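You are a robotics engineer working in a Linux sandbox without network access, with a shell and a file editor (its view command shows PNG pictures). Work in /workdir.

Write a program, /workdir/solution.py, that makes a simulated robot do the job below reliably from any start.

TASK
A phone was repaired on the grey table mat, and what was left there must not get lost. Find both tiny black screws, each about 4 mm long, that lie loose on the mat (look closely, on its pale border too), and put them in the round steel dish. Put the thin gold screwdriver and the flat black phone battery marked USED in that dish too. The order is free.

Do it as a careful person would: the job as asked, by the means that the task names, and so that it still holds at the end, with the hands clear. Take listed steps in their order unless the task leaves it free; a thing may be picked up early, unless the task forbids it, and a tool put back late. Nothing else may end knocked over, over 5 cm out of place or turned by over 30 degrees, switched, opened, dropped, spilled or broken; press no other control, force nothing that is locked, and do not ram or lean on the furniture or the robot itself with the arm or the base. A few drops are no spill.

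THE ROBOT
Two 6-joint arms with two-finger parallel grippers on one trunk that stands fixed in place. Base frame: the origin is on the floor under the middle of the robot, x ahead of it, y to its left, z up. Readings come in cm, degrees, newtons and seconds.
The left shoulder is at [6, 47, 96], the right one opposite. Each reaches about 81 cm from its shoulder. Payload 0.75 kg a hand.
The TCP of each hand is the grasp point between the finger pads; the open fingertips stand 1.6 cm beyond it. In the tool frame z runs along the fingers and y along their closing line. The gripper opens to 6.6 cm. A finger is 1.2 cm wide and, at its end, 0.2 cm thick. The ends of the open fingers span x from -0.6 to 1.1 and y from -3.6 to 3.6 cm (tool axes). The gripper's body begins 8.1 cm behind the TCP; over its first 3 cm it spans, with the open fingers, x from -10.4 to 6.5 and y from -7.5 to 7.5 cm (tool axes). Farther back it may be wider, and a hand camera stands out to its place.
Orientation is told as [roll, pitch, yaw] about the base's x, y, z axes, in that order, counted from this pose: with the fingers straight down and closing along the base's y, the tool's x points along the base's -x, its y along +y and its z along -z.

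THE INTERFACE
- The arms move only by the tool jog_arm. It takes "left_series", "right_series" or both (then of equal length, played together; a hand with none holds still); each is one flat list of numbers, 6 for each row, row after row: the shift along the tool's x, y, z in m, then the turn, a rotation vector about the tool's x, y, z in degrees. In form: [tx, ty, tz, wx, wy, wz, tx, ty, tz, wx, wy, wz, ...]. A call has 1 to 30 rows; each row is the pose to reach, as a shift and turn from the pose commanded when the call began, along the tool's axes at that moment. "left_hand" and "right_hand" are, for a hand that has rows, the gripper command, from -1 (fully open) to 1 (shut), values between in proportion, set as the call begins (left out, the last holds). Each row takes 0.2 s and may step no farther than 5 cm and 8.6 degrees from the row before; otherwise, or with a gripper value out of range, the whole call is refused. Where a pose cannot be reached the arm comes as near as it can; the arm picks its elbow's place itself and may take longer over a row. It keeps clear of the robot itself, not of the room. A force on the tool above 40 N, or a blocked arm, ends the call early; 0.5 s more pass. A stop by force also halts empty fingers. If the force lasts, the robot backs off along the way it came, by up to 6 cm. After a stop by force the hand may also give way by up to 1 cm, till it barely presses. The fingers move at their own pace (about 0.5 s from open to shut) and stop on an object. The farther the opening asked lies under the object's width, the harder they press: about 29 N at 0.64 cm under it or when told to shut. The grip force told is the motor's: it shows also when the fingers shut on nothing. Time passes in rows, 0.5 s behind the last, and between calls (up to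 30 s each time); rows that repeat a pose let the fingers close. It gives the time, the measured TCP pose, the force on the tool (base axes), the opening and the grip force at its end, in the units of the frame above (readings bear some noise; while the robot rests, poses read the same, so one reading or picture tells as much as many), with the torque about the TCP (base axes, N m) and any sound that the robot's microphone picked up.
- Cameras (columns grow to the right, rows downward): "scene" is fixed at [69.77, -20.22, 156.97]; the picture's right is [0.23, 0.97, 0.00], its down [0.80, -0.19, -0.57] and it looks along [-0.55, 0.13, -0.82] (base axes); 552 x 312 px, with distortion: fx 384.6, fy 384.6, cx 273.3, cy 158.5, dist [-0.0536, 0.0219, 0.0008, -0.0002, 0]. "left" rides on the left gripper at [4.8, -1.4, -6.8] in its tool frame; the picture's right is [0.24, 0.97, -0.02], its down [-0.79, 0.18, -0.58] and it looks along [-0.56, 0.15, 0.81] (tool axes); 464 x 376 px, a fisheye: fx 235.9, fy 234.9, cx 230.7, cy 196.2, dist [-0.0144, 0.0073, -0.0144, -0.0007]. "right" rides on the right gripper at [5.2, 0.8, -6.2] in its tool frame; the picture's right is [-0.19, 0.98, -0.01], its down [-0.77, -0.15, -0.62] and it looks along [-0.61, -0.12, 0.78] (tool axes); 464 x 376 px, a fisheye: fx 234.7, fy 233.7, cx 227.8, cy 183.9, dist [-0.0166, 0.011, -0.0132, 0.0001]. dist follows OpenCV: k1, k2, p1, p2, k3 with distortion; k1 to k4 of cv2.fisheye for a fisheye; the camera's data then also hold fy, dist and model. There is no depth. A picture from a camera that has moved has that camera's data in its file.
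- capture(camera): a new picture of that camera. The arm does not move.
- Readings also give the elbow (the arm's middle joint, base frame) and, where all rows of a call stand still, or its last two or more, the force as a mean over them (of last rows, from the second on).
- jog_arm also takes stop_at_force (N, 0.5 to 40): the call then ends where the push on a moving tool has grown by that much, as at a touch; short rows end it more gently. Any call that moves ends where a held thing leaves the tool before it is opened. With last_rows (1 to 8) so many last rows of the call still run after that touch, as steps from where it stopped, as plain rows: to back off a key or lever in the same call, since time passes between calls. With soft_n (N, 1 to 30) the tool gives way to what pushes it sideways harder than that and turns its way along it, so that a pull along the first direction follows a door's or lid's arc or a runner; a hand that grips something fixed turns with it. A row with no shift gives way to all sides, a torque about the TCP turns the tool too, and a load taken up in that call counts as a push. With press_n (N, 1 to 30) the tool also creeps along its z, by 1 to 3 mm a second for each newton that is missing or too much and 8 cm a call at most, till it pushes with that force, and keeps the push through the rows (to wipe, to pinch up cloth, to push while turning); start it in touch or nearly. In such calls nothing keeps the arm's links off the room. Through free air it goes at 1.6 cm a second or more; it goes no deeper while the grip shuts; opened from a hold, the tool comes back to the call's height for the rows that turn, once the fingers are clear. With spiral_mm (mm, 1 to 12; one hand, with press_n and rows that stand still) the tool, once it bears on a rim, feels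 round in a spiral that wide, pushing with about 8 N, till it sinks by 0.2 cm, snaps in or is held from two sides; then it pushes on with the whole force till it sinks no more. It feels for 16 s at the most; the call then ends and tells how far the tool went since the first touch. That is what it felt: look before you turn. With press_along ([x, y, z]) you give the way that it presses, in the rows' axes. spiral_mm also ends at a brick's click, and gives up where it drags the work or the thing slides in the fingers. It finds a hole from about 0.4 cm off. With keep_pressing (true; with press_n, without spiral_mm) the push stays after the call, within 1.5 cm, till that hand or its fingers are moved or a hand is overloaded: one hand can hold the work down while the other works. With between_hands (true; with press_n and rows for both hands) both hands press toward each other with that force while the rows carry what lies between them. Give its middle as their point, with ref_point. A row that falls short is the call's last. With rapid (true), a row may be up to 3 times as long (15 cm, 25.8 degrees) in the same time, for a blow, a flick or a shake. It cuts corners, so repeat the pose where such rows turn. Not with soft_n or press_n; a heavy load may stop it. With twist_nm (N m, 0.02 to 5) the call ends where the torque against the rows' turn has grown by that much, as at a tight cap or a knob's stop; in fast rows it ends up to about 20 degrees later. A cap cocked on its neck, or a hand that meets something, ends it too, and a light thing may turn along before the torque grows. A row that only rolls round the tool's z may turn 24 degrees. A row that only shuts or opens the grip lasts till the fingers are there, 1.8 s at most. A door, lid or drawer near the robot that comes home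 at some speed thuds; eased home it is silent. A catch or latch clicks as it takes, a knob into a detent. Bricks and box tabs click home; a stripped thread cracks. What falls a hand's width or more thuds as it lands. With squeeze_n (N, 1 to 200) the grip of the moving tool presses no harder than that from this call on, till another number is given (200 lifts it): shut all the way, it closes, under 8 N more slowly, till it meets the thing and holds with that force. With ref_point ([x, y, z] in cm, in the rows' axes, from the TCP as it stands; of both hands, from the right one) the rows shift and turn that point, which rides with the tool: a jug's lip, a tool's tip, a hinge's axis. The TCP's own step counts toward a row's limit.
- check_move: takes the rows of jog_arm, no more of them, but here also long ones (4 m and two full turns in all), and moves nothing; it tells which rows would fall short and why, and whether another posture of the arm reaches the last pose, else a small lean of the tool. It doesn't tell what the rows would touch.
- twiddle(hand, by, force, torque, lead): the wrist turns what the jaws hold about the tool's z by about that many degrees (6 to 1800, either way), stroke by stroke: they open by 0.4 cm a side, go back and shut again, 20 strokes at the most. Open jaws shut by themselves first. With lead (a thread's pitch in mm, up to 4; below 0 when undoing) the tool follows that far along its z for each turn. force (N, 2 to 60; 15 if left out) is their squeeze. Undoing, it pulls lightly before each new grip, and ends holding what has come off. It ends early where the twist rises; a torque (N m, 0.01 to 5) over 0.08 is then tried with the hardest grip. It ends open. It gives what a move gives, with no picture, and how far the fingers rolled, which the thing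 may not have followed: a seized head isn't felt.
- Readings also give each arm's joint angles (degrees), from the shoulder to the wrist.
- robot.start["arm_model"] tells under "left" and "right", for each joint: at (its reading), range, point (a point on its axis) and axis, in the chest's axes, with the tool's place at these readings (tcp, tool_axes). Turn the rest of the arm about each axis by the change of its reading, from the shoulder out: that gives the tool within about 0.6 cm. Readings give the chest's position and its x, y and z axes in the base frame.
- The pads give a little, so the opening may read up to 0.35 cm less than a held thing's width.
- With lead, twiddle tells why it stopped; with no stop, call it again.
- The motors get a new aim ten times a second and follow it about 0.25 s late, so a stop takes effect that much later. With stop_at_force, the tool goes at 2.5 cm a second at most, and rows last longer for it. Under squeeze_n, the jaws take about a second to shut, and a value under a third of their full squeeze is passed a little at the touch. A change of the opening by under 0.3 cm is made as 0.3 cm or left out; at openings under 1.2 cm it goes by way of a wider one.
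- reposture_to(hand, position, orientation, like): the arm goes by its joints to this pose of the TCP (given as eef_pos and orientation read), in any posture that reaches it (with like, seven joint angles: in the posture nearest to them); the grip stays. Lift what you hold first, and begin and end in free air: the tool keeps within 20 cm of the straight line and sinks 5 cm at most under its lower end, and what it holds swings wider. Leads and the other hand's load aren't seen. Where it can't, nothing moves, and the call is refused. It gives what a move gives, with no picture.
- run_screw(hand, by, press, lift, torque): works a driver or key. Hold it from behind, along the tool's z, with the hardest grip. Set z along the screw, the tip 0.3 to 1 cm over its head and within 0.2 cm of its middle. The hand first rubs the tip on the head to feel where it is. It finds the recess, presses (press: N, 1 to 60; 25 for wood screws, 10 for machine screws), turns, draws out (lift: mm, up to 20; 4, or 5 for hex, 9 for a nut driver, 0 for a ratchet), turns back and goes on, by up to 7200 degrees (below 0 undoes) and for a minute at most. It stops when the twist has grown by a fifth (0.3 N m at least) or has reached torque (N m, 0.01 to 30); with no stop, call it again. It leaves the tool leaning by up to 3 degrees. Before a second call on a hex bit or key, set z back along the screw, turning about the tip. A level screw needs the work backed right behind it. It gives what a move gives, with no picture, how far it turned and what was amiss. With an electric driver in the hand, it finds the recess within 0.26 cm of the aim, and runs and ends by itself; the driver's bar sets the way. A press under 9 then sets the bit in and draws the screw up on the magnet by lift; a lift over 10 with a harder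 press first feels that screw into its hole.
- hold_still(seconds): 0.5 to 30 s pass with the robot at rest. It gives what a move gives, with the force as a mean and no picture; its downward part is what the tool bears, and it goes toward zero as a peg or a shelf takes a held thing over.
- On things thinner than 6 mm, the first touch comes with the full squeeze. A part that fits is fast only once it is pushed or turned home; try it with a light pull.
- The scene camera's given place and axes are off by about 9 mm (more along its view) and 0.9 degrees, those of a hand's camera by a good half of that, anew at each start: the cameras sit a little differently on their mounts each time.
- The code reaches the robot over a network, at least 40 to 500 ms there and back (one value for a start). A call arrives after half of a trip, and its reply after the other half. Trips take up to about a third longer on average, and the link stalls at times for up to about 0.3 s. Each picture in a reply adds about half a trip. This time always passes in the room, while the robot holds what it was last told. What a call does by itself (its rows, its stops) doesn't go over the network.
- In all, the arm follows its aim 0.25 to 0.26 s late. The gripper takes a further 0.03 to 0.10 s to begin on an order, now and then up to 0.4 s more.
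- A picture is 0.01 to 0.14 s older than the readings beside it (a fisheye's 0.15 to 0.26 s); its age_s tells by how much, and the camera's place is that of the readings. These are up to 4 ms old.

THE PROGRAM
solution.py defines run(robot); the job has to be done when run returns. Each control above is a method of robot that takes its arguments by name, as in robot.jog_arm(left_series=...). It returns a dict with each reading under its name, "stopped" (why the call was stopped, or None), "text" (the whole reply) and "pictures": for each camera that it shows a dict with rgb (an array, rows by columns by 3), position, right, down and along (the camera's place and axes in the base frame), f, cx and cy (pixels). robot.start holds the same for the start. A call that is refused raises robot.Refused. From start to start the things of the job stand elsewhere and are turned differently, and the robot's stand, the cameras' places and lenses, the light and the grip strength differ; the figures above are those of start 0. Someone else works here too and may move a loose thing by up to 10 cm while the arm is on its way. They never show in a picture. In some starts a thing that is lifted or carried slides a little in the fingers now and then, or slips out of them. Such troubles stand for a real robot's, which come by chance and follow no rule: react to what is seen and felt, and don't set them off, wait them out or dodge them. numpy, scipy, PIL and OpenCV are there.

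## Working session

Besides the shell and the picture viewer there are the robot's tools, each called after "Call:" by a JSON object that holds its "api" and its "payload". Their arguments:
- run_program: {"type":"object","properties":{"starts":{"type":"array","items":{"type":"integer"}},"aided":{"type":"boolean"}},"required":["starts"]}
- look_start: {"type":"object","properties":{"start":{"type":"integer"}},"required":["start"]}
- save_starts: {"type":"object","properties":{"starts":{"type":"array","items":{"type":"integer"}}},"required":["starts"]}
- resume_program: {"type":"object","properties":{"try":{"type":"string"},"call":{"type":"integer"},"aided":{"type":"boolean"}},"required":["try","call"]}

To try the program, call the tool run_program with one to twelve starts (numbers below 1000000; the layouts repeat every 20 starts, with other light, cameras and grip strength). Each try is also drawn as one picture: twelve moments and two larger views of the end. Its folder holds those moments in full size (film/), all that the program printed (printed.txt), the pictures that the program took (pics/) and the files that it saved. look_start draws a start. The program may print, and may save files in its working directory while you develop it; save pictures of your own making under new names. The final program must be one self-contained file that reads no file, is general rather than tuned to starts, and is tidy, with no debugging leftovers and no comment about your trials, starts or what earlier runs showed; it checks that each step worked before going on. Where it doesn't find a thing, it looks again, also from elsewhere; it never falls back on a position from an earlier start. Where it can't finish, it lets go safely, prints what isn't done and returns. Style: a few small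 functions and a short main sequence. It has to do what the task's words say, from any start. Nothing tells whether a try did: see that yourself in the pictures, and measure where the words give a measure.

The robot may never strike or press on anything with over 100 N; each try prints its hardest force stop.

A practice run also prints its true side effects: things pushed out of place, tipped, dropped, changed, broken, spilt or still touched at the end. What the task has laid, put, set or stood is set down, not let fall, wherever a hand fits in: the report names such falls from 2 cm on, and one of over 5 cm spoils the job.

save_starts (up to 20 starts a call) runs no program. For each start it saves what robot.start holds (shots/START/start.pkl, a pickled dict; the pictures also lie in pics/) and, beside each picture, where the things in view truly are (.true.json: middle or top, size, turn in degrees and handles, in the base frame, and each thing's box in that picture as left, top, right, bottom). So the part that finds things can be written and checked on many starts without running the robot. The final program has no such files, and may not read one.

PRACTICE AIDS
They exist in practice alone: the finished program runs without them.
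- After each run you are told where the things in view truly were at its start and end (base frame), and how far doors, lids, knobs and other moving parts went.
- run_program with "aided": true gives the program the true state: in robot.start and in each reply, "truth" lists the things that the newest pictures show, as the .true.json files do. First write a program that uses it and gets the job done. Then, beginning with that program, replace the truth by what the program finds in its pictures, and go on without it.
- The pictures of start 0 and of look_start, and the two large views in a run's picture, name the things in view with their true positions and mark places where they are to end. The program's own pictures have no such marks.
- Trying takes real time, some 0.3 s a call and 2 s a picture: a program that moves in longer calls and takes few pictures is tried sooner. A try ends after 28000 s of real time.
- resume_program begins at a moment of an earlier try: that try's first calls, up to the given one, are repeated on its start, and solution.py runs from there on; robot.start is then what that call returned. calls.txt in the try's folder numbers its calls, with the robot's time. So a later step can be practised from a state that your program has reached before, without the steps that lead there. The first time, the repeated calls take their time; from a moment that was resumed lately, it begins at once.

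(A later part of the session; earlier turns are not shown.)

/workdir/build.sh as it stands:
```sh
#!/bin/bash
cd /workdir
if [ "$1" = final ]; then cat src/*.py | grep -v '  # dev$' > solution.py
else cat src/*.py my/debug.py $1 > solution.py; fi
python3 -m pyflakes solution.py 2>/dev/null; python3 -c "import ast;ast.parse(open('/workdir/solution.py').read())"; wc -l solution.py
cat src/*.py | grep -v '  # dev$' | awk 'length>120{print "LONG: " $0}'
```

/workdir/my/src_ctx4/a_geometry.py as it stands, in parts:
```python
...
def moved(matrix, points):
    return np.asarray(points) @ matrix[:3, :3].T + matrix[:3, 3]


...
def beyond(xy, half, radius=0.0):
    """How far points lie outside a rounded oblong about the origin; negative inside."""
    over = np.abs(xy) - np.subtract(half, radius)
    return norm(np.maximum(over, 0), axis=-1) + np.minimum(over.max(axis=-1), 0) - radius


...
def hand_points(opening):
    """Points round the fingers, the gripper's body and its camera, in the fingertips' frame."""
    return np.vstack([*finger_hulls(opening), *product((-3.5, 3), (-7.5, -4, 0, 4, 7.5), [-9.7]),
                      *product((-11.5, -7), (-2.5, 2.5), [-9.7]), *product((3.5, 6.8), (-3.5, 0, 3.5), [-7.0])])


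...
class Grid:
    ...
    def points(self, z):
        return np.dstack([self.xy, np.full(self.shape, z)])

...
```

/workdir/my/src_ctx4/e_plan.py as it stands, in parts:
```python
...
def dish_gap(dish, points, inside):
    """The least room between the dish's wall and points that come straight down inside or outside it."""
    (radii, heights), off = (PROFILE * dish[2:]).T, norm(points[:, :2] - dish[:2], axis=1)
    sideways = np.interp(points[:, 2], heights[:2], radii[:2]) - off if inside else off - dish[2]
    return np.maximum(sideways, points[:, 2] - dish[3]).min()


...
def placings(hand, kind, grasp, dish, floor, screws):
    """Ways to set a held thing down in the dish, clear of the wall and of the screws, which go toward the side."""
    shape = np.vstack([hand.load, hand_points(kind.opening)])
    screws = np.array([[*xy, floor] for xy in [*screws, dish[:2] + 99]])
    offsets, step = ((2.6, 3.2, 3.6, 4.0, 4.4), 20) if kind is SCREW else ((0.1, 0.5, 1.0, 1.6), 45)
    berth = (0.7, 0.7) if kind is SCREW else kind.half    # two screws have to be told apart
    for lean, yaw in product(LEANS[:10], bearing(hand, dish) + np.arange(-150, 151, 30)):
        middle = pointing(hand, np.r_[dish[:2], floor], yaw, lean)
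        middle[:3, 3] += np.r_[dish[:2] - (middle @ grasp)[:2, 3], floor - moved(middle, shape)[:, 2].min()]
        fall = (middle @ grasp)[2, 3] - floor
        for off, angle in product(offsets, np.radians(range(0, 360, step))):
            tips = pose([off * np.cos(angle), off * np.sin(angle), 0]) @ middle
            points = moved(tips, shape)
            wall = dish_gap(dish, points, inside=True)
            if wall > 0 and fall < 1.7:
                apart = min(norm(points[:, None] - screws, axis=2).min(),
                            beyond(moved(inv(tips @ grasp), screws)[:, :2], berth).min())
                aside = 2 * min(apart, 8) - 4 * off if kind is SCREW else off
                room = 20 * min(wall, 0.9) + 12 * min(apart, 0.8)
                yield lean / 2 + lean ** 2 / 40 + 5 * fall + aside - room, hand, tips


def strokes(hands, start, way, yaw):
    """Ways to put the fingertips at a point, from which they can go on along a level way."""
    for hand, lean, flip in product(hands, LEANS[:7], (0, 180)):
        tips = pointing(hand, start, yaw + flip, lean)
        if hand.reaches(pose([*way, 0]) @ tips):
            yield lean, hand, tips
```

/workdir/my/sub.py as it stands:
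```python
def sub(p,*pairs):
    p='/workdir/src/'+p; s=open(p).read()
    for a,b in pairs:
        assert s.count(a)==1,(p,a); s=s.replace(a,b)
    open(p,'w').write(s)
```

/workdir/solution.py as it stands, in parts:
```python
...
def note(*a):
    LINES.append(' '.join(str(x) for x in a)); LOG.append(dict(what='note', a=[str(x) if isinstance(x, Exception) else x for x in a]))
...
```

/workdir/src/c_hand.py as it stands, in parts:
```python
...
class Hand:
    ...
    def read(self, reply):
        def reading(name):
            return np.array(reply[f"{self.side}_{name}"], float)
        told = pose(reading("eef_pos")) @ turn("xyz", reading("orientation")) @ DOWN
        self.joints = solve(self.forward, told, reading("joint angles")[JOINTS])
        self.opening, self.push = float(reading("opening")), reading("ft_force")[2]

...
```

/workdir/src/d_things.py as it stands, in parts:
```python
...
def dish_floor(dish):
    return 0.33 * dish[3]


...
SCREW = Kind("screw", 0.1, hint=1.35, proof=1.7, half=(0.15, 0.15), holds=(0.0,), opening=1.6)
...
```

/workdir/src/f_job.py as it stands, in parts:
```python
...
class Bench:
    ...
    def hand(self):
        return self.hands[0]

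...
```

```bash
cd /workdir/my && cat t23.py && python3 - <<'E'
from sub import sub
s=open('/workdir/src/e_plan.py').read()
a=s.index("                apart = min(norm(points"); b=s.index("def strokes")
s=s[:a]+'''                fingers = norm(points[len(hand.load):, None] - screws, axis=2).min()    # opening, they would flick one
                apart = beyond(moved(inv(tips @ grasp), screws)[:, :2], kind.half).min()
                aside = 2 * min(apart, 8) - 4 * off if kind is SCREW else off
                room = 20 * min(wall, 0.9) + 20 * min(fingers, 1.6) + 12 * min(apart, 0.8)
                yield lean / 2 + lean ** 2 / 40 + 5 * fall + aside - room, hand, tips


'''+s[b:]
s=s.replace("    berth = (0.7, 0.7) if kind is SCREW else kind.half    # two screws have to be told apart\n","")
open('/workdir/src/e_plan.py','w').write(s)
E
```

```text
from replay import *
import sys,collections
from multiprocessing import Pool
def one(s):
    rng=np.random.default_rng(s); st=tr.start(s); th=tr.truth(s); c,R=tr.matframe(th); yaw0=th['table mat']['yaw']+90
    H=[Hand(Fake(st),k) for k in ('right','left')]
    for h in H: h.mat=pose(c,R)
    P=lambda n: np.r_[((np.array(th[n]['centre'])-c)@R)[:2],th[n]['yaw']-yaw0+(90 if th[n]['size'][1]>th[n]['size'][0] else 0),0]
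    d=P('steel parts dish'); d[2:]=th['steel parts dish']['size'][0]/2,th['steel parts dish']['size'][2]
    out=[]
    for trial in range(int(sys.argv[1])):
        screws=[]; row=[]
        for kind,p in ((SCREW,None),(SCREW,None),(BATTERY,P('used phone battery')),(DRIVER,P('precision screwdriver'))):
            while True:
                q=np.r_[rng.uniform(-18,-3),rng.uniform(-28,-2),0,0] if p is None else p.copy()
                if trial: a=rng.uniform(0,7); q[:2]+=rng.uniform(4,10)*np.array([np.cos(a),np.sin(a)]); q[2]+=rng.normal(0,15)
                pts=moved(lying(q),[[x*kind.half[0],y*kind.half[1],0] for x in np.linspace(-1,1,7) for y in (-1,0,1)])[:,:2]
                if (p is not None and not trial) or (norm(pts-d[:2],axis=1).min()>d[2]+.5 and beyond(pts,MAT).max()<-.5): break
            t=time.time()
            try: h,tips=cheapest(grasps(H,kind,q,d),'take')
            except NoWay: row.append('NEAR' if norm(q[:2]-d[:2])<d[2]+7 else 'FAR'); continue
            g=inv(tips)@lying(q); h.load=moved(g,np.multiply(list(product(np.linspace(-1,1,5),(-1,1),[0])),[*kind.half,0]))
            try: t2=cheapest(placings(h,kind,g,d,dish_floor(d),screws),'set')[1]
            except NoWay: row.append('PUT'); continue
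            tl=lambda m: '%d/%d'%(round(np.degrees(np.arccos(min(1,-m[2,2])))),h.goal(m)[2])
            x=(t2@g)[:2,3]; gap=min([beyond(moved(inv(t2@g),[*z,1.4])[:2],kind.half) for z in screws]+[9])
            row.append(f'{h.side[0]} {tl(tips)}>{tl(t2)} o{norm(x-d[:2]):.1f} g{gap:.1f} {time.time()-t:.0f}s')
            if kind is SCREW: screws.append(x)
        out.append(row)
    return out
with Pool() as p: A=p.map(one,range(20))
if sys.argv[1]=='1':
    for s,o in enumerate(A): print(s,' | '.join(o[0]))
print(collections.Counter((i,r) for o in A for row in o[1:] for i,r in enumerate(row) if r.isupper()))
print(collections.Counter((s,i,r) for s,o in enumerate(A) for row in o[1:] for i,r in enumerate(row) if r in('FAR','PUT')))
```

```bash
cd /workdir/my && python3 - <<'E'
s=open('t23.py').read()
s=s.replace("""            row.append(f'{h.side[0]} {tl(tips)}>{tl(t2)} o{norm(x-d[:2]):.1f} g{gap:.1f} {time.time()-t:.0f}s')""",
"""            fp=moved(t2,hand_points(kind.opening)); fg=min([norm(fp-[*z,dish_floor(d)],axis=1).min() for z in screws]+[9]); w=dish_gap(d,np.vstack([fp,moved(t2,h.load)]),True)
            row.append(f'{h.side[0]}{tl(t2)} o{norm(x-d[:2]):.1f} w{w:.1f}'+f' g{gap:.1f} f{fg:.1f}'*bool(screws))""")
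open('t23.py','w').write(s)
E
python3 t23.py 1
```

```text
0 r0/96 o4.0 w0.9 | r0/93 o3.6 w1.0 g2.4 f1.6 | r0/82 o1.0 w0.9 g1.2 f4.2 | l16/57 o0.1 w0.9 g0.9 f3.5
1 r0/69 o4.4 w1.3 | r0/65 o4.4 w1.2 g2.8 f1.8 | r4/58 o1.0 w1.4 g0.8 f2.6 | l4/62 o0.5 w1.0 g3.9 f3.1
2 r0/77 o4.0 w0.8 | r0/70 o3.2 w0.9 g2.4 f2.0 | r0/59 o1.0 w0.9 g0.7 f3.9 | l28/46 o0.5 w0.7 g1.8 f2.1
3 r4/63 o4.4 w1.0 | l0/64 o3.6 w1.2 g2.6 f2.1 | r12/57 o1.6 w0.9 g0.8 f2.2 | l0/66 o0.1 w1.2 g3.1 f2.1
4 r4/54 o4.4 w1.0 | r8/59 o4.4 w1.0 g2.8 f1.7 | r16/56 o1.6 w0.9 g1.0 f3.2 | l0/56 o0.5 w0.9 g3.5 f2.8
5 r8/54 o3.6 w0.9 | r12/61 o4.4 w0.5 g2.7 f1.6 | r20/56 o0.5 w1.4 g0.8 f3.5 | l0/60 o0.1 w0.7 g3.1 f2.5
6 r20/46 o3.6 w0.4 | r24/50 o4.4 w0.1 g2.6 f1.6 | r28/40 o0.1 w1.3 g0.6 f2.8 | l4/64 o0.1 w0.7 g3.0 f2.4
7 r0/61 o4.0 w1.0 | r0/58 o4.0 w1.0 g2.5 f1.5 | r12/59 o1.0 w1.3 g0.9 f3.9 | l16/61 o0.1 w0.9 g0.8 f2.1
8 l4/64 o4.4 w1.1 | l4/62 o4.4 w1.2 g2.8 f1.7 | r16/51 o1.6 w1.3 g0.9 f1.7 | l8/58 o1.0 w1.3 g2.4 f1.9
9 r0/60 o4.4 w1.1 | r4/64 o4.4 w1.0 g2.8 f1.7 | r12/59 o0.5 w1.6 g0.8 f3.6 | l0/60 o0.1 w1.2 g3.4 f2.9
10 r0/54 o4.4 w0.9 | r4/58 o4.4 w0.9 g2.8 f1.7 | r12/56 o1.0 w1.0 g0.7 f3.0 | l16/59 o0.5 w1.1 g0.8 f4.5
11 r4/61 o4.0 w1.0 | r4/59 o4.4 w0.8 g2.7 f1.6 | r12/54 o0.5 w1.5 g0.8 f3.7 | l0/62 o0.1 w0.9 g3.3 f2.9
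12 r0/85 o3.6 w1.1 | r0/80 o2.6 w1.2 g2.1 f1.7 | r0/71 o1.0 w0.7 g0.3 f3.8 | r0/71 o0.1 w0.4 g1.2 f1.7
13 r0/71 o4.0 w1.0 | r0/70 o4.4 w0.8 g2.7 f1.6 | r4/59 o0.5 w1.4 g0.8 f3.8 | l20/59 o0.1 w0.9 g0.8 f4.3
14 r8/59 o4.4 w0.9 | r8/54 o4.0 w0.8 g2.7 f1.6 | r16/53 o1.6 w1.0 g1.0 f2.7 | l0/69 o0.1 w1.4 g3.5 f2.5
15 r0/102 o4.4 w1.0 | r0/100 o4.4 w1.0 g2.8 f1.7 | r0/88 o0.5 w1.5 g0.8 f3.7 | r0/87 o1.0 w1.1 g1.1 f4.0
16 l0/104 o3.6 w1.0 | l0/99 o2.6 w1.0 g2.1 f1.8 | l0/93 o1.0 w0.8 g0.2 f2.7 | l0/91 o0.1 w0.5 g1.8 f1.6
17 r0/69 o4.4 w1.3 | r0/64 o4.0 w1.1 g2.7 f1.6 | r4/56 o1.6 w0.9 g1.1 f2.8 | l16/62 o1.0 w1.1 g1.1 f2.7
18 r0/68 o4.4 w0.9 | r0/65 o4.4 w1.0 g2.8 f1.7 | r8/61 o0.5 w1.6 g0.8 f3.8 | l32/52 o1.6 w1.1 g2.3 f5.7
19 r0/81 o4.0 w0.9 | r0/79 o4.4 w0.8 g2.7 f1.6 | r0/64 o0.5 w1.3 g0.8 f3.7 | l20/56 o1.0 w0.8 g1.2 f3.2
Counter()
Counter()
```

```bash
cd /workdir/my && python3 - <<'E'
from sub import sub
sub('e_plan.py',("20 * min(wall, 0.9) + 20 * min(fingers, 1.6) + 12 * min(apart, 0.8)","32 * min(wall, 0.9) ** 0.5 + 35 * min(fingers, 1.6) ** 0.5 + 12 * min(apart, 0.8)"))
E
python3 t23.py 1 | sed -n '3p;6,7p;13p;17p;19p'; python3 t23.py 6 | tail -2; cd .. && ./build.sh
```

```text
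2 r0/77 o4.0 w0.8 | r0/75 o4.0 w1.0 g2.5 f1.5 | r0/60 o0.5 w1.0 g0.9 f1.9 | l28/46 o0.5 w0.7 g1.5 f2.9
5 r8/54 o3.6 w0.9 | r12/57 o3.6 w0.9 g2.3 f1.4 | r20/57 o1.0 w0.9 g0.6 f2.6 | l0/60 o0.1 w0.7 g1.6 f2.5
6 r20/46 o3.6 w0.4 | r20/40 o4.0 w0.5 g2.4 f1.5 | r28/41 o0.5 w1.0 g0.5 f2.5 | l4/64 o0.1 w0.7 g2.7 f2.4
12 r0/85 o3.6 w1.1 | r0/80 o2.6 w1.2 g2.1 f1.7 | r0/71 o1.0 w0.7 g0.3 f3.8 | r0/71 o0.1 w0.4 g1.2 f1.7
16 l0/104 o3.6 w1.0 | l0/99 o2.6 w1.0 g2.1 f1.8 | l0/93 o1.0 w0.8 g0.2 f2.7 | l0/91 o0.1 w0.5 g1.8 f1.6
18 r0/68 o4.4 w0.9 | r0/65 o4.4 w1.0 g2.8 f1.7 | r8/61 o0.5 w1.6 g0.8 f3.8 | l32/52 o1.6 w1.1 g2.3 f5.7
Counter({(3, 'FAR'): 4, (1, 'NEAR'): 2, (2, 'FAR'): 2, (0, 'NEAR'): 2, (0, 'FAR'): 2, (1, 'FAR'): 1, (2, 'NEAR'): 1})
Counter({(12, 3, 'FAR'): 3, (16, 0, 'FAR'): 2, (4, 2, 'FAR'): 1, (14, 1, 'FAR'): 1, (15, 3, 'FAR'): 1, (16, 2, 'FAR'): 1})
1137 solution.py
```

```bash
cd /workdir && ./build.sh final && sed -i -e :a -e '/^\n*$/{$d;N;ba' -e '}' solution.py && cp solution.py my/final_ctx5a.py && grep -c "note(\|# dev" solution.py
```

```text
1077 solution.py
0
```

Call:
{"api": "run_program", "payload": {"starts": [64,65,67,68,69,72,75,76,79,80,86,95]}}

```text
start 64: the program ran to its end; ended at 404 s after 255 calls; force stops 0; side effects: none; picture: runs/025_start64/film.png
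truly, at the start (base frame, cm): steel parts dish middle [41.9, 3.0, 79.6], turned 165.0 degrees; precision screwdriver middle [36.7, 18.9, 77.9], turned -57.0 degrees; used phone battery middle [46.4, -13.7, 77.7], turned -167.0 degrees; screwdriver swivel cap middle [32.1, 16.0, 77.9], turned to -0.0 degrees (shut 0.0, open 360.0); table mat middle [46.1, 9.4, 77.4], turned -86.0 degrees; red glasses middle [43.3, 30.2, 79.3], turned -55.0 degrees; red glasses left arm middle [43.8, 30.0, 78.1], turned to -0.0 degrees (shut 0.0, open 84.0); red glasses right arm middle [43.5, 30.8, 77.9], turned to -0.0 degrees (shut 0.0, open 84.0); black glasses middle [50.7, 29.1, 79.4], turned -42.0 degrees; green phone middle [57.9, 7.0, 78.0], turned -179.0 degrees; black glasses left arm middle [51.3, 29.1, 78.1], turned to -0.0 degrees (shut 0.0, open 84.0); black glasses right arm middle [50.8, 29.9, 78.0], turned to -0.0 degrees (shut 0.0, open 84.0)
truly, at the end (base frame, cm): steel parts dish middle [41.9, 3.0, 79.6], turned 165.0 degrees; precision screwdriver middle [41.6, 3.1, 79.7], turned -141.0 degrees; used phone battery middle [41.7, 3.1, 79.1], turned 143.0 degrees; red glasses middle [43.4, 30.2, 79.3], turned -55.0 degrees; red glasses right arm middle [43.5, 30.8, 77.9], turned to -0.0 degrees (shut 0.0, open 84.0); red glasses left arm middle [43.8, 30.0, 78.1], turned to -0.0 degrees (shut 0.0, open 84.0); black glasses middle [50.7, 29.1, 79.4], turned -42.0 degrees; black glasses right arm middle [50.8, 29.9, 78.0], turned to -0.0 degrees (shut 0.0, open 84.0); black glasses left arm middle [51.3, 29.1, 78.1], turned to -0.0 degrees (shut 0.0, open 84.0)
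truly, parts that move: screwdriver swivel cap turns from 0 (shut) to 360 (open) degrees: -0 at the start, -0 to 0.1 on the way, 0.1 at the end; red glasses left arm turns from 0 (shut) to 84 (open) degrees: -0 at the start, -0 to -0 on the way, -0 at the end; red glasses right arm turns from 0 (shut) to 84 (open) degrees: -0 at the start, -0 to -0 on the way, -0 at the end; black glasses left arm turns from 0 (shut) to 84 (open) degrees: -0 at the start, -0 to -0 on the way, -0 at the end; black glasses right arm turns from 0 (shut) to 84 (open) degrees: -0 at the start, -0 to -0 on the way, -0 at the end; glasses case lid turns from 0 (shut) to 95 (open) degrees: -0 at the start, -0 to -0 on the way, -0 at the end; phone volume rocker turns from 0 (shut) to 3 (open) degrees: -0 at the start, -0 to -0 on the way, 0 at the end; phone power button slides from 0 (shut) to 1 (open) mm: -0 at the start, -0 to -0 on the way, -0 at the end
All four things are in the dish.

start 65: the program ran to its end; ended at 504 s after 267 calls; force stops 0; side effects: none; picture: runs/025_start65/film.png
truly, at the start (base frame, cm): steel parts dish middle [41.4, 4.3, 79.8], turned 167.0 degrees; precision screwdriver middle [33.8, 19.4, 78.2], turned -14.0 degrees; used phone battery middle [41.4, -9.7, 77.9], turned 148.0 degrees; red glasses middle [45.7, 28.6, 79.5], turned -62.0 degrees; table mat middle [46.2, 7.6, 77.6], turned -93.0 degrees; red glasses left arm middle [46.1, 28.4, 78.3], turned to -0.0 degrees (shut 0.0, open 84.0); red glasses right arm middle [45.9, 29.2, 78.2], turned to -0.0 degrees (shut 0.0, open 84.0); black glasses middle [52.9, 26.7, 79.6], turned -49.0 degrees; black glasses left arm middle [53.5, 26.6, 78.4], turned to -0.0 degrees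 (shut 0.0, open 84.0); black glasses right arm middle [53.1, 27.4, 78.2], turned to -0.0 degrees (shut 0.0, open 84.0); green phone middle [57.6, 3.9, 78.2], turned 175.0 degrees
truly, at the end (base frame, cm): steel parts dish middle [41.4, 4.5, 79.8], turned 164.0 degrees; precision screwdriver middle [41.1, 4.6, 79.8], turned 42.0 degrees; used phone battery middle [41.2, 4.4, 79.3], turned 145.0 degrees; red glasses middle [45.7, 28.6, 79.5], turned -62.0 degrees; red glasses right arm middle [46.0, 29.2, 78.2], turned to -0.0 degrees (shut 0.0, open 84.0); red glasses left arm middle [46.2, 28.4, 78.3], turned to -0.0 degrees (shut 0.0, open 84.0); black glasses middle [52.9, 26.7, 79.6], turned -49.0 degrees; black glasses right arm middle [53.1, 27.4, 78.2], turned to -0.0 degrees (shut 0.0, open 84.0); black glasses left arm middle [53.5, 26.6, 78.4], turned to -0.0 degrees (shut 0.0, open 84.0)
truly, parts that move: red glasses left arm turns from 0 (shut) to 84 (open) degrees: -0 at the start, -0 to -0 on the way, -0 at the end; red glasses right arm turns from 0 (shut) to 84 (open) degrees: -0 at the start, -0 to -0 on the way, -0 at the end; black glasses left arm turns from 0 (shut) to 84 (open) degrees: -0 at the start, -0 to -0 on the way, -0 at the end; black glasses right arm turns from 0 (shut) to 84 (open) degrees: -0 at the start, -0 to -0 on the way, -0 at the end; screwdriver swivel cap turns from 0 (shut) to 360 (open) degrees: -0 at the start, -0 to -0 on the way, 0 at the end; phone volume rocker turns from 0 (shut) to 3 (open) degrees: -0 at the start, -0 to -0 on the way, 0 at the end; glasses case lid turns from 0 (shut) to 95 (open) degrees: -0 at the start, -0 to -0 on the way, -0 at the end; phone power button slides from 0 (shut) to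 1 (open) mm: -0 at the start, -0 to -0 on the way, -0 at the end
All four things are in the dish.

start 67: the program ran to its end; ended at 647 s after 383 calls; force stops 0; side effects: used phone battery was let fall 4 cm into its place; picture: runs/025_start67/film.png
truly, at the start (base frame, cm): steel parts dish middle [42.6, -1.5, 78.8], turned 140.0 degrees; precision screwdriver middle [42.8, 15.4, 76.9], turned 61.0 degrees; used phone battery middle [50.7, -20.7, 76.7], turned 92.0 degrees; table mat middle [52.7, 1.2, 76.4], turned -94.0 degrees; red glasses middle [52.8, 22.2, 78.4], turned -63.0 degrees; red glasses left arm middle [53.3, 22.0, 77.1], turned to -0.0 degrees (shut 0.0, open 84.0); red glasses right arm middle [53.1, 22.8, 77.0], turned to -0.0 degrees (shut 0.0, open 84.0); green phone middle [64.0, -2.9, 77.0], turned 174.0 degrees
truly, at the end (base frame, cm): steel parts dish middle [42.6, -1.4, 78.8], turned 139.0 degrees; precision screwdriver middle [42.8, -0.6, 78.4], turned -52.0 degrees; used phone battery middle [46.3, -8.6, 79.2], turned 118.0 degrees; red glasses middle [52.8, 22.2, 78.4], turned -63.0 degrees; red glasses right arm middle [53.1, 22.8, 77.0], turned to -0.0 degrees (shut 0.0, open 84.0); red glasses left arm middle [53.3, 22.0, 77.1], turned to -0.0 degrees (shut 0.0, open 84.0)
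truly, parts that move: red glasses left arm turns from 0 (shut) to 84 (open) degrees: -0 at the start, -0 to -0 on the way, -0 at the end; red glasses right arm turns from 0 (shut) to 84 (open) degrees: -0 at the start, -0 to -0 on the way, -0 at the end; black glasses left arm turns from 0 (shut) to 84 (open) degrees: -0 at the start, -0 to -0 on the way, -0 at the end; black glasses right arm turns from 0 (shut) to 84 (open) degrees: -0 at the start, -0 to -0 on the way, -0 at the end; screwdriver swivel cap turns from 0 (shut) to 360 (open) degrees: 0 at the start, -0.2 to 0 on the way, -0.2 at the end; phone volume rocker turns from 0 (shut) to 3 (open) degrees: -0 at the start, -0 to -0 on the way, 0 at the end; phone power button slides from 0 (shut) to 1 (open) mm: -0 at the start, -0 to -0 on the way, -0 at the end; glasses case lid turns from 0 (shut) to 95 (open) degrees: -0 at the start, -0 to -0 on the way, -0 at the end
the right hand has lost what it held
the battery was not found
the battery was not found
the battery was not found
the battery was not found
Not done: battery

start 68: the program ran to its end; ended at 379 s after 261 calls; force stops 0; side effects: none; picture: runs/025_start68/film.png
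truly, at the start (base frame, cm): steel parts dish middle [45.9, 3.0, 79.8], turned -176.0 degrees; precision screwdriver middle [35.5, 21.8, 78.2], turned 86.0 degrees; used phone battery middle [35.5, -15.7, 78.0], turned 11.0 degrees; screwdriver swivel cap middle [41.0, 21.5, 78.2], turned to -0.0 degrees (shut 0.0, open 360.0); table mat middle [48.3, 10.7, 77.7], turned -89.0 degrees; red glasses middle [46.4, 31.6, 79.7], turned -58.0 degrees; red glasses left arm middle [46.9, 31.4, 78.4], turned to -0.0 degrees (shut 0.0, open 84.0); red glasses right arm middle [46.6, 32.2, 78.3], turned to -0.0 degrees (shut 0.0, open 84.0); black glasses middle [53.7, 30.2, 79.7], turned -44.0 degrees; black glasses left arm middle [54.3, 30.2, 78.4], turned to -0.0 degrees (shut 0.0, open 84.0); black glasses right arm middle [53.9, 30.9, 78.3], turned to -0.0 degrees (shut 0.0, open 84.0); green phone middle [60.0, 7.8, 78.3], turned 179.0 degrees
truly, at the end (base frame, cm): steel parts dish middle [45.9, 2.8, 79.8], turned -174.0 degrees; precision screwdriver middle [44.7, 3.2, 79.9], turned 165.0 degrees; used phone battery middle [45.6, 2.8, 79.3], turned -69.0 degrees; red glasses middle [46.4, 31.6, 79.7], turned -58.0 degrees; red glasses right arm middle [46.6, 32.2, 78.3], turned to -0.0 degrees (shut 0.0, open 84.0); red glasses left arm middle [46.9, 31.4, 78.4], turned to -0.0 degrees (shut 0.0, open 84.0); black glasses middle [53.7, 30.2, 79.7], turned -44.0 degrees; black glasses right arm middle [53.9, 30.9, 78.3], turned to -0.0 degrees (shut 0.0, open 84.0); black glasses left arm middle [54.3, 30.2, 78.4], turned to -0.0 degrees (shut 0.0, open 84.0)
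truly, parts that move: screwdriver swivel cap turns from 0 (shut) to 360 (open) degrees: -0 at the start, -1 to -0 on the way, -1 at the end; red glasses left arm turns from 0 (shut) to 84 (open) degrees: -0 at the start, -0 to -0 on the way, -0 at the end; red glasses right arm turns from 0 (shut) to 84 (open) degrees: -0 at the start, -0 to -0 on the way, -0 at the end; black glasses left arm turns from 0 (shut) to 84 (open) degrees: -0 at the start, -0 to -0 on the way, -0 at the end; black glasses right arm turns from 0 (shut) to 84 (open) degrees: -0 at the start, -0 to -0 on the way, -0 at the end; glasses case lid turns from 0 (shut) to 95 (open) degrees: -0 at the start, -0 to -0 on the way, -0 at the end
All four things are in the dish.

start 69: the program ran to its end; ended at 394 s after 241 calls; force stops 0; side effects: none; picture: runs/025_start69/film.png
truly, at the start (base frame, cm): steel parts dish middle [38.8, 2.0, 78.7], turned 94.0 degrees; precision screwdriver middle [35.7, 15.1, 77.0], turned -65.0 degrees; used phone battery middle [32.8, -18.6, 76.8], turned 137.0 degrees; screwdriver swivel cap middle [30.7, 12.9, 77.0], turned to -0.0 degrees (shut 0.0, open 360.0); table mat middle [44.9, 7.4, 76.5], turned -85.0 degrees; red glasses middle [41.7, 28.2, 78.5], turned -54.0 degrees; red glasses left arm middle [42.1, 28.0, 77.2], turned to -0.0 degrees (shut 0.0, open 84.0); green phone middle [56.7, 5.3, 77.1], turned -177.0 degrees; red glasses right arm middle [41.8, 28.8, 77.0], turned to -0.0 degrees (shut 0.0, open 84.0); black glasses middle [49.1, 27.3, 78.4], turned -41.0 degrees; black glasses left arm middle [49.6, 27.3, 77.2], turned to -0.0 degrees (shut 0.0, open 84.0); black glasses right arm middle [49.1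, 28.0, 77.0], turned to -0.0 degrees (shut 0.0, open 84.0); yellow sim card middle [68.7, 12.5, 76.4], turned -96.0 degrees; black pry stick middle [70.1, -4.6, 76.7], turned -81.0 degrees
truly, at the end (base frame, cm): steel parts dish middle [38.8, 2.1, 78.7], turned 94.0 degrees; precision screwdriver middle [38.5, 2.2, 78.8], turned -146.0 degrees; used phone battery middle [39.9, 1.1, 78.2], turned 147.0 degrees; red glasses middle [41.7, 28.2, 78.5], turned -54.0 degrees; red glasses right arm middle [41.8, 28.8, 77.0], turned to -0.0 degrees (shut 0.0, open 84.0); red glasses left arm middle [42.1, 28.0, 77.2], turned to -0.0 degrees (shut 0.0, open 84.0); black glasses middle [49.1, 27.3, 78.4], turned -41.0 degrees; black glasses right arm middle [49.1, 28.0, 77.0], turned to -0.0 degrees (shut 0.0, open 84.0); black glasses left arm middle [49.6, 27.3, 77.2], turned to -0.0 degrees (shut 0.0, open 84.0); glasses case lid middle [64.8, 47.9, 79.7], turned to -0.0 degrees (shut 0.0, open 95.0); glasses case middle [64.9, 47.9, 77.3], turned -85.0 degrees
truly, parts that move: screwdriver swivel cap turns from 0 (shut) to 360 (open) degrees: -0 at the start, -0.3 to -0 on the way, -0.3 at the end; red glasses left arm turns from 0 (shut) to 84 (open) degrees: -0 at the start, -0 to -0 on the way, -0 at the end; red glasses right arm turns from 0 (shut) to 84 (open) degrees: -0 at the start, -0 to -0 on the way, -0 at the end; black glasses left arm turns from 0 (shut) to 84 (open) degrees: -0 at the start, -0 to -0 on the way, -0 at the end; black glasses right arm turns from 0 (shut) to 84 (open) degrees: -0 at the start, -0 to -0 on the way, -0 at the end; glasses case lid turns from 0 (shut) to 95 (open) degrees: -0 at the start, -0 to -0 on the way, -0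 at the end; phone volume rocker turns from 0 (shut) to 3 (open) degrees: 0 at the start, 0 to 0 on the way, 0 at the end
All four things are in the dish.

start 72: the program ran to its end; ended at 406 s after 269 calls; force stops 0; side effects: none; picture: runs/025_start72/film.png
truly, at the start (base frame, cm): steel parts dish middle [57.2, -49.9, 78.6], turned 59.0 degrees; precision screwdriver middle [62.6, -37.3, 76.9], turned 102.0 degrees; used phone battery middle [51.3, -64.0, 76.7], turned 154.0 degrees
truly, at the end (base frame, cm): steel parts dish middle [57.3, -49.9, 78.6], turned 60.0 degrees; precision screwdriver middle [56.9, -49.6, 78.7], turned 57.0 degrees; used phone battery middle [57.4, -49.6, 78.1], turned 146.0 degrees; screwdriver swivel cap middle [61.4, -52.6, 78.7], turned to -0.0 degrees (shut 0.0, open 360.0); table mat middle [63.9, -52.9, 76.4], turned -132.0 degrees
truly, parts that move: screwdriver swivel cap turns from 0 (shut) to 360 (open) degrees: -0 at the start, -0 to -0 on the way, -0 at the end; black glasses left arm turns from 0 (shut) to 84 (open) degrees: -0 at the start, -0 to -0 on the way, -0 at the end; black glasses right arm turns from 0 (shut) to 84 (open) degrees: -0 at the start, -0 to -0 on the way, -0 at the end; red glasses left arm turns from 0 (shut) to 84 (open) degrees: -0 at the start, -0 to -0 on the way, -0 at the end; red glasses right arm turns from 0 (shut) to 84 (open) degrees: -0 at the start, -0 to -0 on the way, -0 at the end; phone volume rocker turns from 0 (shut) to 3 (open) degrees: -0 at the start, -0 to -0 on the way, 0 at the end; phone power button slides from 0 (shut) to 1 (open) mm: -0 at the start, -0 to -0 on the way, -0 at the end; glasses case lid turns from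 0 (shut) to 95 (open) degrees: -0 at the start, -0 to -0 on the way, -0 at the end
All four things are in the dish.

start 75: the program ran to its end; ended at 498 s after 311 calls; force stops 0; side effects: none; picture: runs/025_start75/film.png
truly, at the start (base frame, cm): steel parts dish middle [50.8, -59.1, 78.6], turned -86.0 degrees; precision screwdriver middle [64.5, -44.2, 76.7], turned -136.0 degrees; used phone battery middle [40.9, -72.2, 76.5], turned -125.0 degrees
truly, at the end (base frame, cm): steel parts dish middle [50.8, -59.2, 78.6], turned -85.0 degrees; precision screwdriver middle [51.4, -58.4, 78.5], turned -105.0 degrees; used phone battery middle [51.3, -59.2, 78.0], turned -105.0 degrees
truly, parts that move: red glasses left arm turns from 0 (shut) to 84 (open) degrees: -0 at the start, -0 to -0 on the way, -0 at the end; red glasses right arm turns from 0 (shut) to 84 (open) degrees: -0 at the start, -0 to -0 on the way, -0 at the end; black glasses left arm turns from 0 (shut) to 84 (open) degrees: -0 at the start, -0 to -0 on the way, -0 at the end; black glasses right arm turns from 0 (shut) to 84 (open) degrees: -0 at the start, -0 to -0 on the way, -0 at the end; screwdriver swivel cap turns from 0 (shut) to 360 (open) degrees: -0 at the start, -0 to -0 on the way, 0 at the end; phone volume rocker turns from 0 (shut) to 3 (open) degrees: 0 at the start, 0 to 0 on the way, 0 at the end; phone power button slides from 0 (shut) to 1 (open) mm: -0 at the start, -0 to -0 on the way, -0 at the end; spray button slides from 0 (shut) to 5 (open) mm: -0 at the start, -0 to -0 on the way, -0 at the end
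the screwdriver is no longer where it was seen
All four things are in the dish.

start 76: the program ran to its end; ended at 524 s after 287 calls; force stops 0; side effects: none; picture: runs/025_start76/film.png
truly, at the start (base frame, cm): steel parts dish middle [50.1, 54.9, 78.9], turned 53.0 degrees; precision screwdriver middle [40.7, 63.8, 77.0], turned 175.0 degrees; used phone battery middle [64.8, 51.7, 76.8], turned -31.0 degrees
truly, at the end (base frame, cm): steel parts dish middle [50.1, 54.9, 78.9], turned 53.0 degrees; precision screwdriver middle [50.6, 55.0, 78.9], turned -50.0 degrees; used phone battery middle [50.8, 54.4, 78.3], turned -140.0 degrees; screwdriver swivel cap middle [46.4, 51.5, 78.9], turned to 0.1 degrees (shut 0.0, open 360.0); table mat middle [56.1, 65.8, 76.5], turned -46.0 degrees
truly, parts that move: red glasses left arm turns from 0 (shut) to 84 (open) degrees: -0 at the start, -0 to -0 on the way, -0 at the end; red glasses right arm turns from 0 (shut) to 84 (open) degrees: -0 at the start, -0 to -0 on the way, -0 at the end; black glasses right arm turns from 0 (shut) to 84 (open) degrees: -0 at the start, -0 to -0 on the way, -0 at the end; black glasses left arm turns from 0 (shut) to 84 (open) degrees: -0 at the start, -0 to -0 on the way, -0 at the end; glasses case lid turns from 0 (shut) to 95 (open) degrees: -0 at the start, -0 to -0 on the way, -0 at the end; screwdriver swivel cap turns from 0 (shut) to 360 (open) degrees: 0 at the start, 0 to 0.1 on the way, 0.1 at the end; phone volume rocker turns from 0 (shut) to 3 (open) degrees: -0 at the start, -0 to -0 on the way, 0 at the end; phone power button slides from 0 (shut) to 1 (open) mm: -0 at the start, -0 to -0 on the way, -0 at the end
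the screwdriver is no longer where it was seen
All four things are in the dish.

start 79: the program ran to its end; ended at 532 s after 283 calls; force stops 0; side effects: used phone battery was let fall 3 cm into its place; picture: runs/025_start79/film.png
truly, at the start (base frame, cm): steel parts dish middle [40.8, -6.9, 80.0], turned 14.0 degrees; precision screwdriver middle [35.5, 8.6, 78.3], turned -24.0 degrees; used phone battery middle [32.0, -24.9, 78.1], turned -33.0 degrees; screwdriver swivel cap middle [33.3, 3.6, 78.3], turned to -0.0 degrees (shut 0.0, open 360.0); table mat middle [45.6, -0.7, 77.8], turned -95.0 degrees; red glasses middle [46.0, 20.3, 79.9], turned -64.0 degrees; red glasses left arm middle [46.5, 20.1, 78.6], turned to -0.0 degrees (shut 0.0, open 84.0); green phone middle [56.9, -4.9, 78.4], turned 173.0 degrees; red glasses right arm middle [46.3, 20.9, 78.4], turned to -0.0 degrees (shut 0.0, open 84.0); black glasses middle [53.1, 18.1, 79.8], turned -51.0 degrees; black glasses left arm middle [53.7, 18.0, 78.5], turned to -0.0 degrees (shut 0.0, open 84.0); black glasses right arm middle [53.4, 18.8, 78.4], turned to -0.0 degrees (shut 0.0, open 84.0)
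truly, at the end (base frame, cm): steel parts dish middle [40.6, -6.6, 80.0], turned 11.0 degrees; precision screwdriver middle [39.8, -6.9, 80.0], turned 123.0 degrees; used phone battery middle [40.9, -6.3, 79.5], turned -42.0 degrees; red glasses middle [46.0, 20.3, 79.9], turned -64.0 degrees; red glasses right arm middle [46.3, 20.9, 78.4], turned to -0.0 degrees (shut 0.0, open 84.0); red glasses left arm middle [46.5, 20.1, 78.6], turned to -0.0 degrees (shut 0.0, open 84.0)
truly, parts that move: screwdriver swivel cap turns from 0 (shut) to 360 (open) degrees: -0 at the start, -0.1 to -0 on the way, -0.1 at the end; red glasses left arm turns from 0 (shut) to 84 (open) degrees: -0 at the start, -0 to -0 on the way, -0 at the end; red glasses right arm turns from 0 (shut) to 84 (open) degrees: -0 at the start, -0 to -0 on the way, -0 at the end; black glasses left arm turns from 0 (shut) to 84 (open) degrees: -0 at the start, -0 to -0 on the way, -0 at the end; black glasses right arm turns from 0 (shut) to 84 (open) degrees: -0 at the start, -0 to -0 on the way, -0 at the end; glasses case lid turns from 0 (shut) to 95 (open) degrees: -0 at the start, -0 to -0 on the way, -0 at the end; phone volume rocker turns from 0 (shut) to 3 (open) degrees: -0 at the start, -0 to -0 on the way, 0 at the end; phone power button slides from 0 (shut) to 1 (open) mm: -0 at the start, -0 to -0 on the way, -0 at the end
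the right hand has lost what it held
the screwdriver is no longer where it was seen
All four things are in the dish.

start 80: the program ran to its end; ended at 421 s after 258 calls; force stops 0; side effects: none; picture: runs/025_start80/film.png
truly, at the start (base frame, cm): steel parts dish middle [34.0, -8.2, 79.1], turned -139.0 degrees; precision screwdriver middle [35.7, 12.3, 77.2], turned 28.0 degrees; used phone battery middle [40.3, -24.0, 77.0], turned 77.0 degrees; screwdriver swivel cap middle [38.3, 7.5, 77.2], turned to 0.0 degrees (shut 0.0, open 360.0); table mat middle [44.2, 1.0, 76.7], turned -94.0 degrees; red glasses middle [44.3, 22.0, 78.7], turned -63.0 degrees; red glasses left arm middle [44.7, 21.8, 77.4], turned to -0.0 degrees (shut 0.0, open 84.0); red glasses right arm middle [44.5, 22.6, 77.2], turned to -0.0 degrees (shut 0.0, open 84.0); green phone middle [55.5, -3.0, 77.3], turned 174.0 degrees; black glasses middle [51.4, 19.9, 78.6], turned -50.0 degrees; black glasses left arm middle [52.0, 19.8, 77.4], turned to -0.0 degrees (shut 0.0, open 84.0); black glasses right arm middle [51.6, 20.6, 77.2], turned to -0.0 degrees (shut 0.0, open 84.0); charging plug middle [68.6, -29.1, 77.0], turned 30.0 degrees; black pry stick middle [68.8, -8.8, 76.9], turned -108.0 degrees; new phone battery middle [73.1, 7.9, 76.8], turned -73.0 degrees
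truly, at the end (base frame, cm): steel parts dish middle [34.0, -8.2, 79.1], turned -139.0 degrees; precision screwdriver middle [34.6, -7.7, 79.1], turned -94.0 degrees; used phone battery middle [34.7, -7.0, 78.5], turned 145.0 degrees; red glasses middle [44.3, 22.0, 78.7], turned -63.0 degrees; red glasses left arm middle [44.8, 21.8, 77.4], turned to -0.0 degrees (shut 0.0, open 84.0); black glasses middle [51.5, 19.9, 78.6], turned -50.0 degrees; black glasses right arm middle [51.7, 20.6, 77.2], turned to -0.0 degrees (shut 0.0, open 84.0)
truly, parts that move: screwdriver swivel cap turns from 0 (shut) to 360 (open) degrees: 0 at the start, -0.1 to 0 on the way, -0.1 at the end; red glasses left arm turns from 0 (shut) to 84 (open) degrees: -0 at the start, -0 to -0 on the way, -0 at the end; red glasses right arm turns from 0 (shut) to 84 (open) degrees: -0 at the start, -0 to -0 on the way, -0 at the end; black glasses left arm turns from 0 (shut) to 84 (open) degrees: -0 at the start, -0 to -0 on the way, -0 at the end; black glasses right arm turns from 0 (shut) to 84 (open) degrees: -0 at the start, -0 to -0 on the way, -0 at the end; glasses case lid turns from 0 (shut) to 95 (open) degrees: -0 at the start, -0 to -0 on the way, -0 at the end; phone volume rocker turns from 0 (shut) to 3 (open) degrees: 0 at the start, 0 to 0 on the way, 0 at the end; phone power button slides from 0 (shut) to 1 (open) mm: -0 at the start, -0 to -0 on the way, -0 at the end
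All four things are in the dish.

start 86: the program ran to its end; ended at 874 s after 447 calls; force stops 0; side effects: none; picture: runs/025_start86/film.png
truly, at the start (base frame, cm): steel parts dish middle [44.6, 9.3, 79.1], turned -87.0 degrees; precision screwdriver middle [36.9, 20.2, 77.5], turned -145.0 degrees; used phone battery middle [36.6, -15.6, 77.2], turned 97.0 degrees; table mat middle [49.9, 9.5, 77.0], turned -83.0 degrees; red glasses middle [46.1, 30.1, 78.9], turned -53.0 degrees; red glasses left arm middle [46.6, 30.0, 77.7], turned to -0.0 degrees (shut 0.0, open 84.0); red glasses right arm middle [46.3, 30.8, 77.5], turned to -0.0 degrees (shut 0.0, open 84.0); black glasses middle [53.5, 29.4, 79.0], turned -39.0 degrees; black glasses left arm middle [54.1, 29.5, 77.7], turned to -0.0 degrees (shut 0.0, open 84.0); black glasses right arm middle [53.6, 30.2, 77.5], turned to -0.0 degrees (shut 0.0, open 84.0)
truly, at the end (base frame, cm): steel parts dish middle [44.5, 9.7, 79.1], turned -90.0 degrees; precision screwdriver middle [44.5, 8.9, 79.3], turned -132.0 degrees; used phone battery middle [44.2, 9.1, 78.7], turned 145.0 degrees; red glasses middle [46.2, 30.1, 78.9], turned -53.0 degrees; red glasses right arm middle [46.3, 30.8, 77.5], turned to -0.0 degrees (shut 0.0, open 84.0); red glasses left arm middle [46.6, 30.0, 77.7], turned to -0.0 degrees (shut 0.0, open 84.0); black glasses middle [53.6, 29.4, 79.0], turned -39.0 degrees; black glasses right arm middle [53.6, 30.2, 77.5], turned to -0.0 degrees (shut 0.0, open 84.0); black glasses left arm middle [54.2, 29.5, 77.7], turned to -0.0 degrees (shut 0.0, open 84.0)
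truly, parts that move: red glasses left arm turns from 0 (shut) to 84 (open) degrees: -0 at the start, -0 to -0 on the way, -0 at the end; red glasses right arm turns from 0 (shut) to 84 (open) degrees: -0 at the start, -0 to -0 on the way, -0 at the end; black glasses left arm turns from 0 (shut) to 84 (open) degrees: -0 at the start, -0 to -0 on the way, -0 at the end; black glasses right arm turns from 0 (shut) to 84 (open) degrees: -0 at the start, -0 to -0 on the way, -0 at the end; screwdriver swivel cap turns from 0 (shut) to 360 (open) degrees: -0 at the start, -0.5 to -0 on the way, -0.5 at the end; phone volume rocker turns from 0 (shut) to 3 (open) degrees: -0 at the start, -0 to -0 on the way, 0 at the end; phone power button slides from 0 (shut) to 1 (open) mm: -0 at the start, -0 to -0 on the way, -0 at the end; glasses case lid turns from 0 (shut) to 95 (open) degrees: -0 at the start, -0 to -0 on the way, -0 at the end
the right hand has lost what it held
the right hand has lost what it held
the battery was not found
All four things are in the dish.

start 95: the program ran to its end; ended at 361 s after 267 calls; force stops 0; side effects: none; picture: runs/025_start95/film.png
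truly, at the start (base frame, cm): steel parts dish middle [50.8, -59.1, 78.6], turned -86.0 degrees; precision screwdriver middle [64.5, -44.3, 76.7], turned -136.0 degrees; used phone battery middle [40.9, -72.3, 76.5], turned -125.0 degrees
truly, at the end (base frame, cm): steel parts dish middle [50.8, -59.1, 78.6], turned -85.0 degrees; precision screwdriver middle [51.3, -58.2, 78.5], turned -104.0 degrees; used phone battery middle [52.0, -59.2, 78.0], turned -105.0 degrees
truly, parts that move: red glasses left arm turns from 0 (shut) to 84 (open) degrees: -0 at the start, -0 to -0 on the way, -0 at the end; red glasses right arm turns from 0 (shut) to 84 (open) degrees: -0 at the start, -0 to -0 on the way, -0 at the end; black glasses left arm turns from 0 (shut) to 84 (open) degrees: -0 at the start, -0 to -0 on the way, -0 at the end; black glasses right arm turns from 0 (shut) to 84 (open) degrees: -0 at the start, -0 to -0 on the way, -0 at the end; screwdriver swivel cap turns from 0 (shut) to 360 (open) degrees: -0 at the start, -0 to -0 on the way, -0 at the end; phone volume rocker turns from 0 (shut) to 3 (open) degrees: 0 at the start, 0 to 0 on the way, 0 at the end; phone power button slides from 0 (shut) to 1 (open) mm: -0 at the start, -0 to -0 on the way, -0 at the end; spray button slides from 0 (shut) to 5 (open) mm: -0 at the start, -0 to -0 on the way, -0 at the end
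All four things are in the dish.
```

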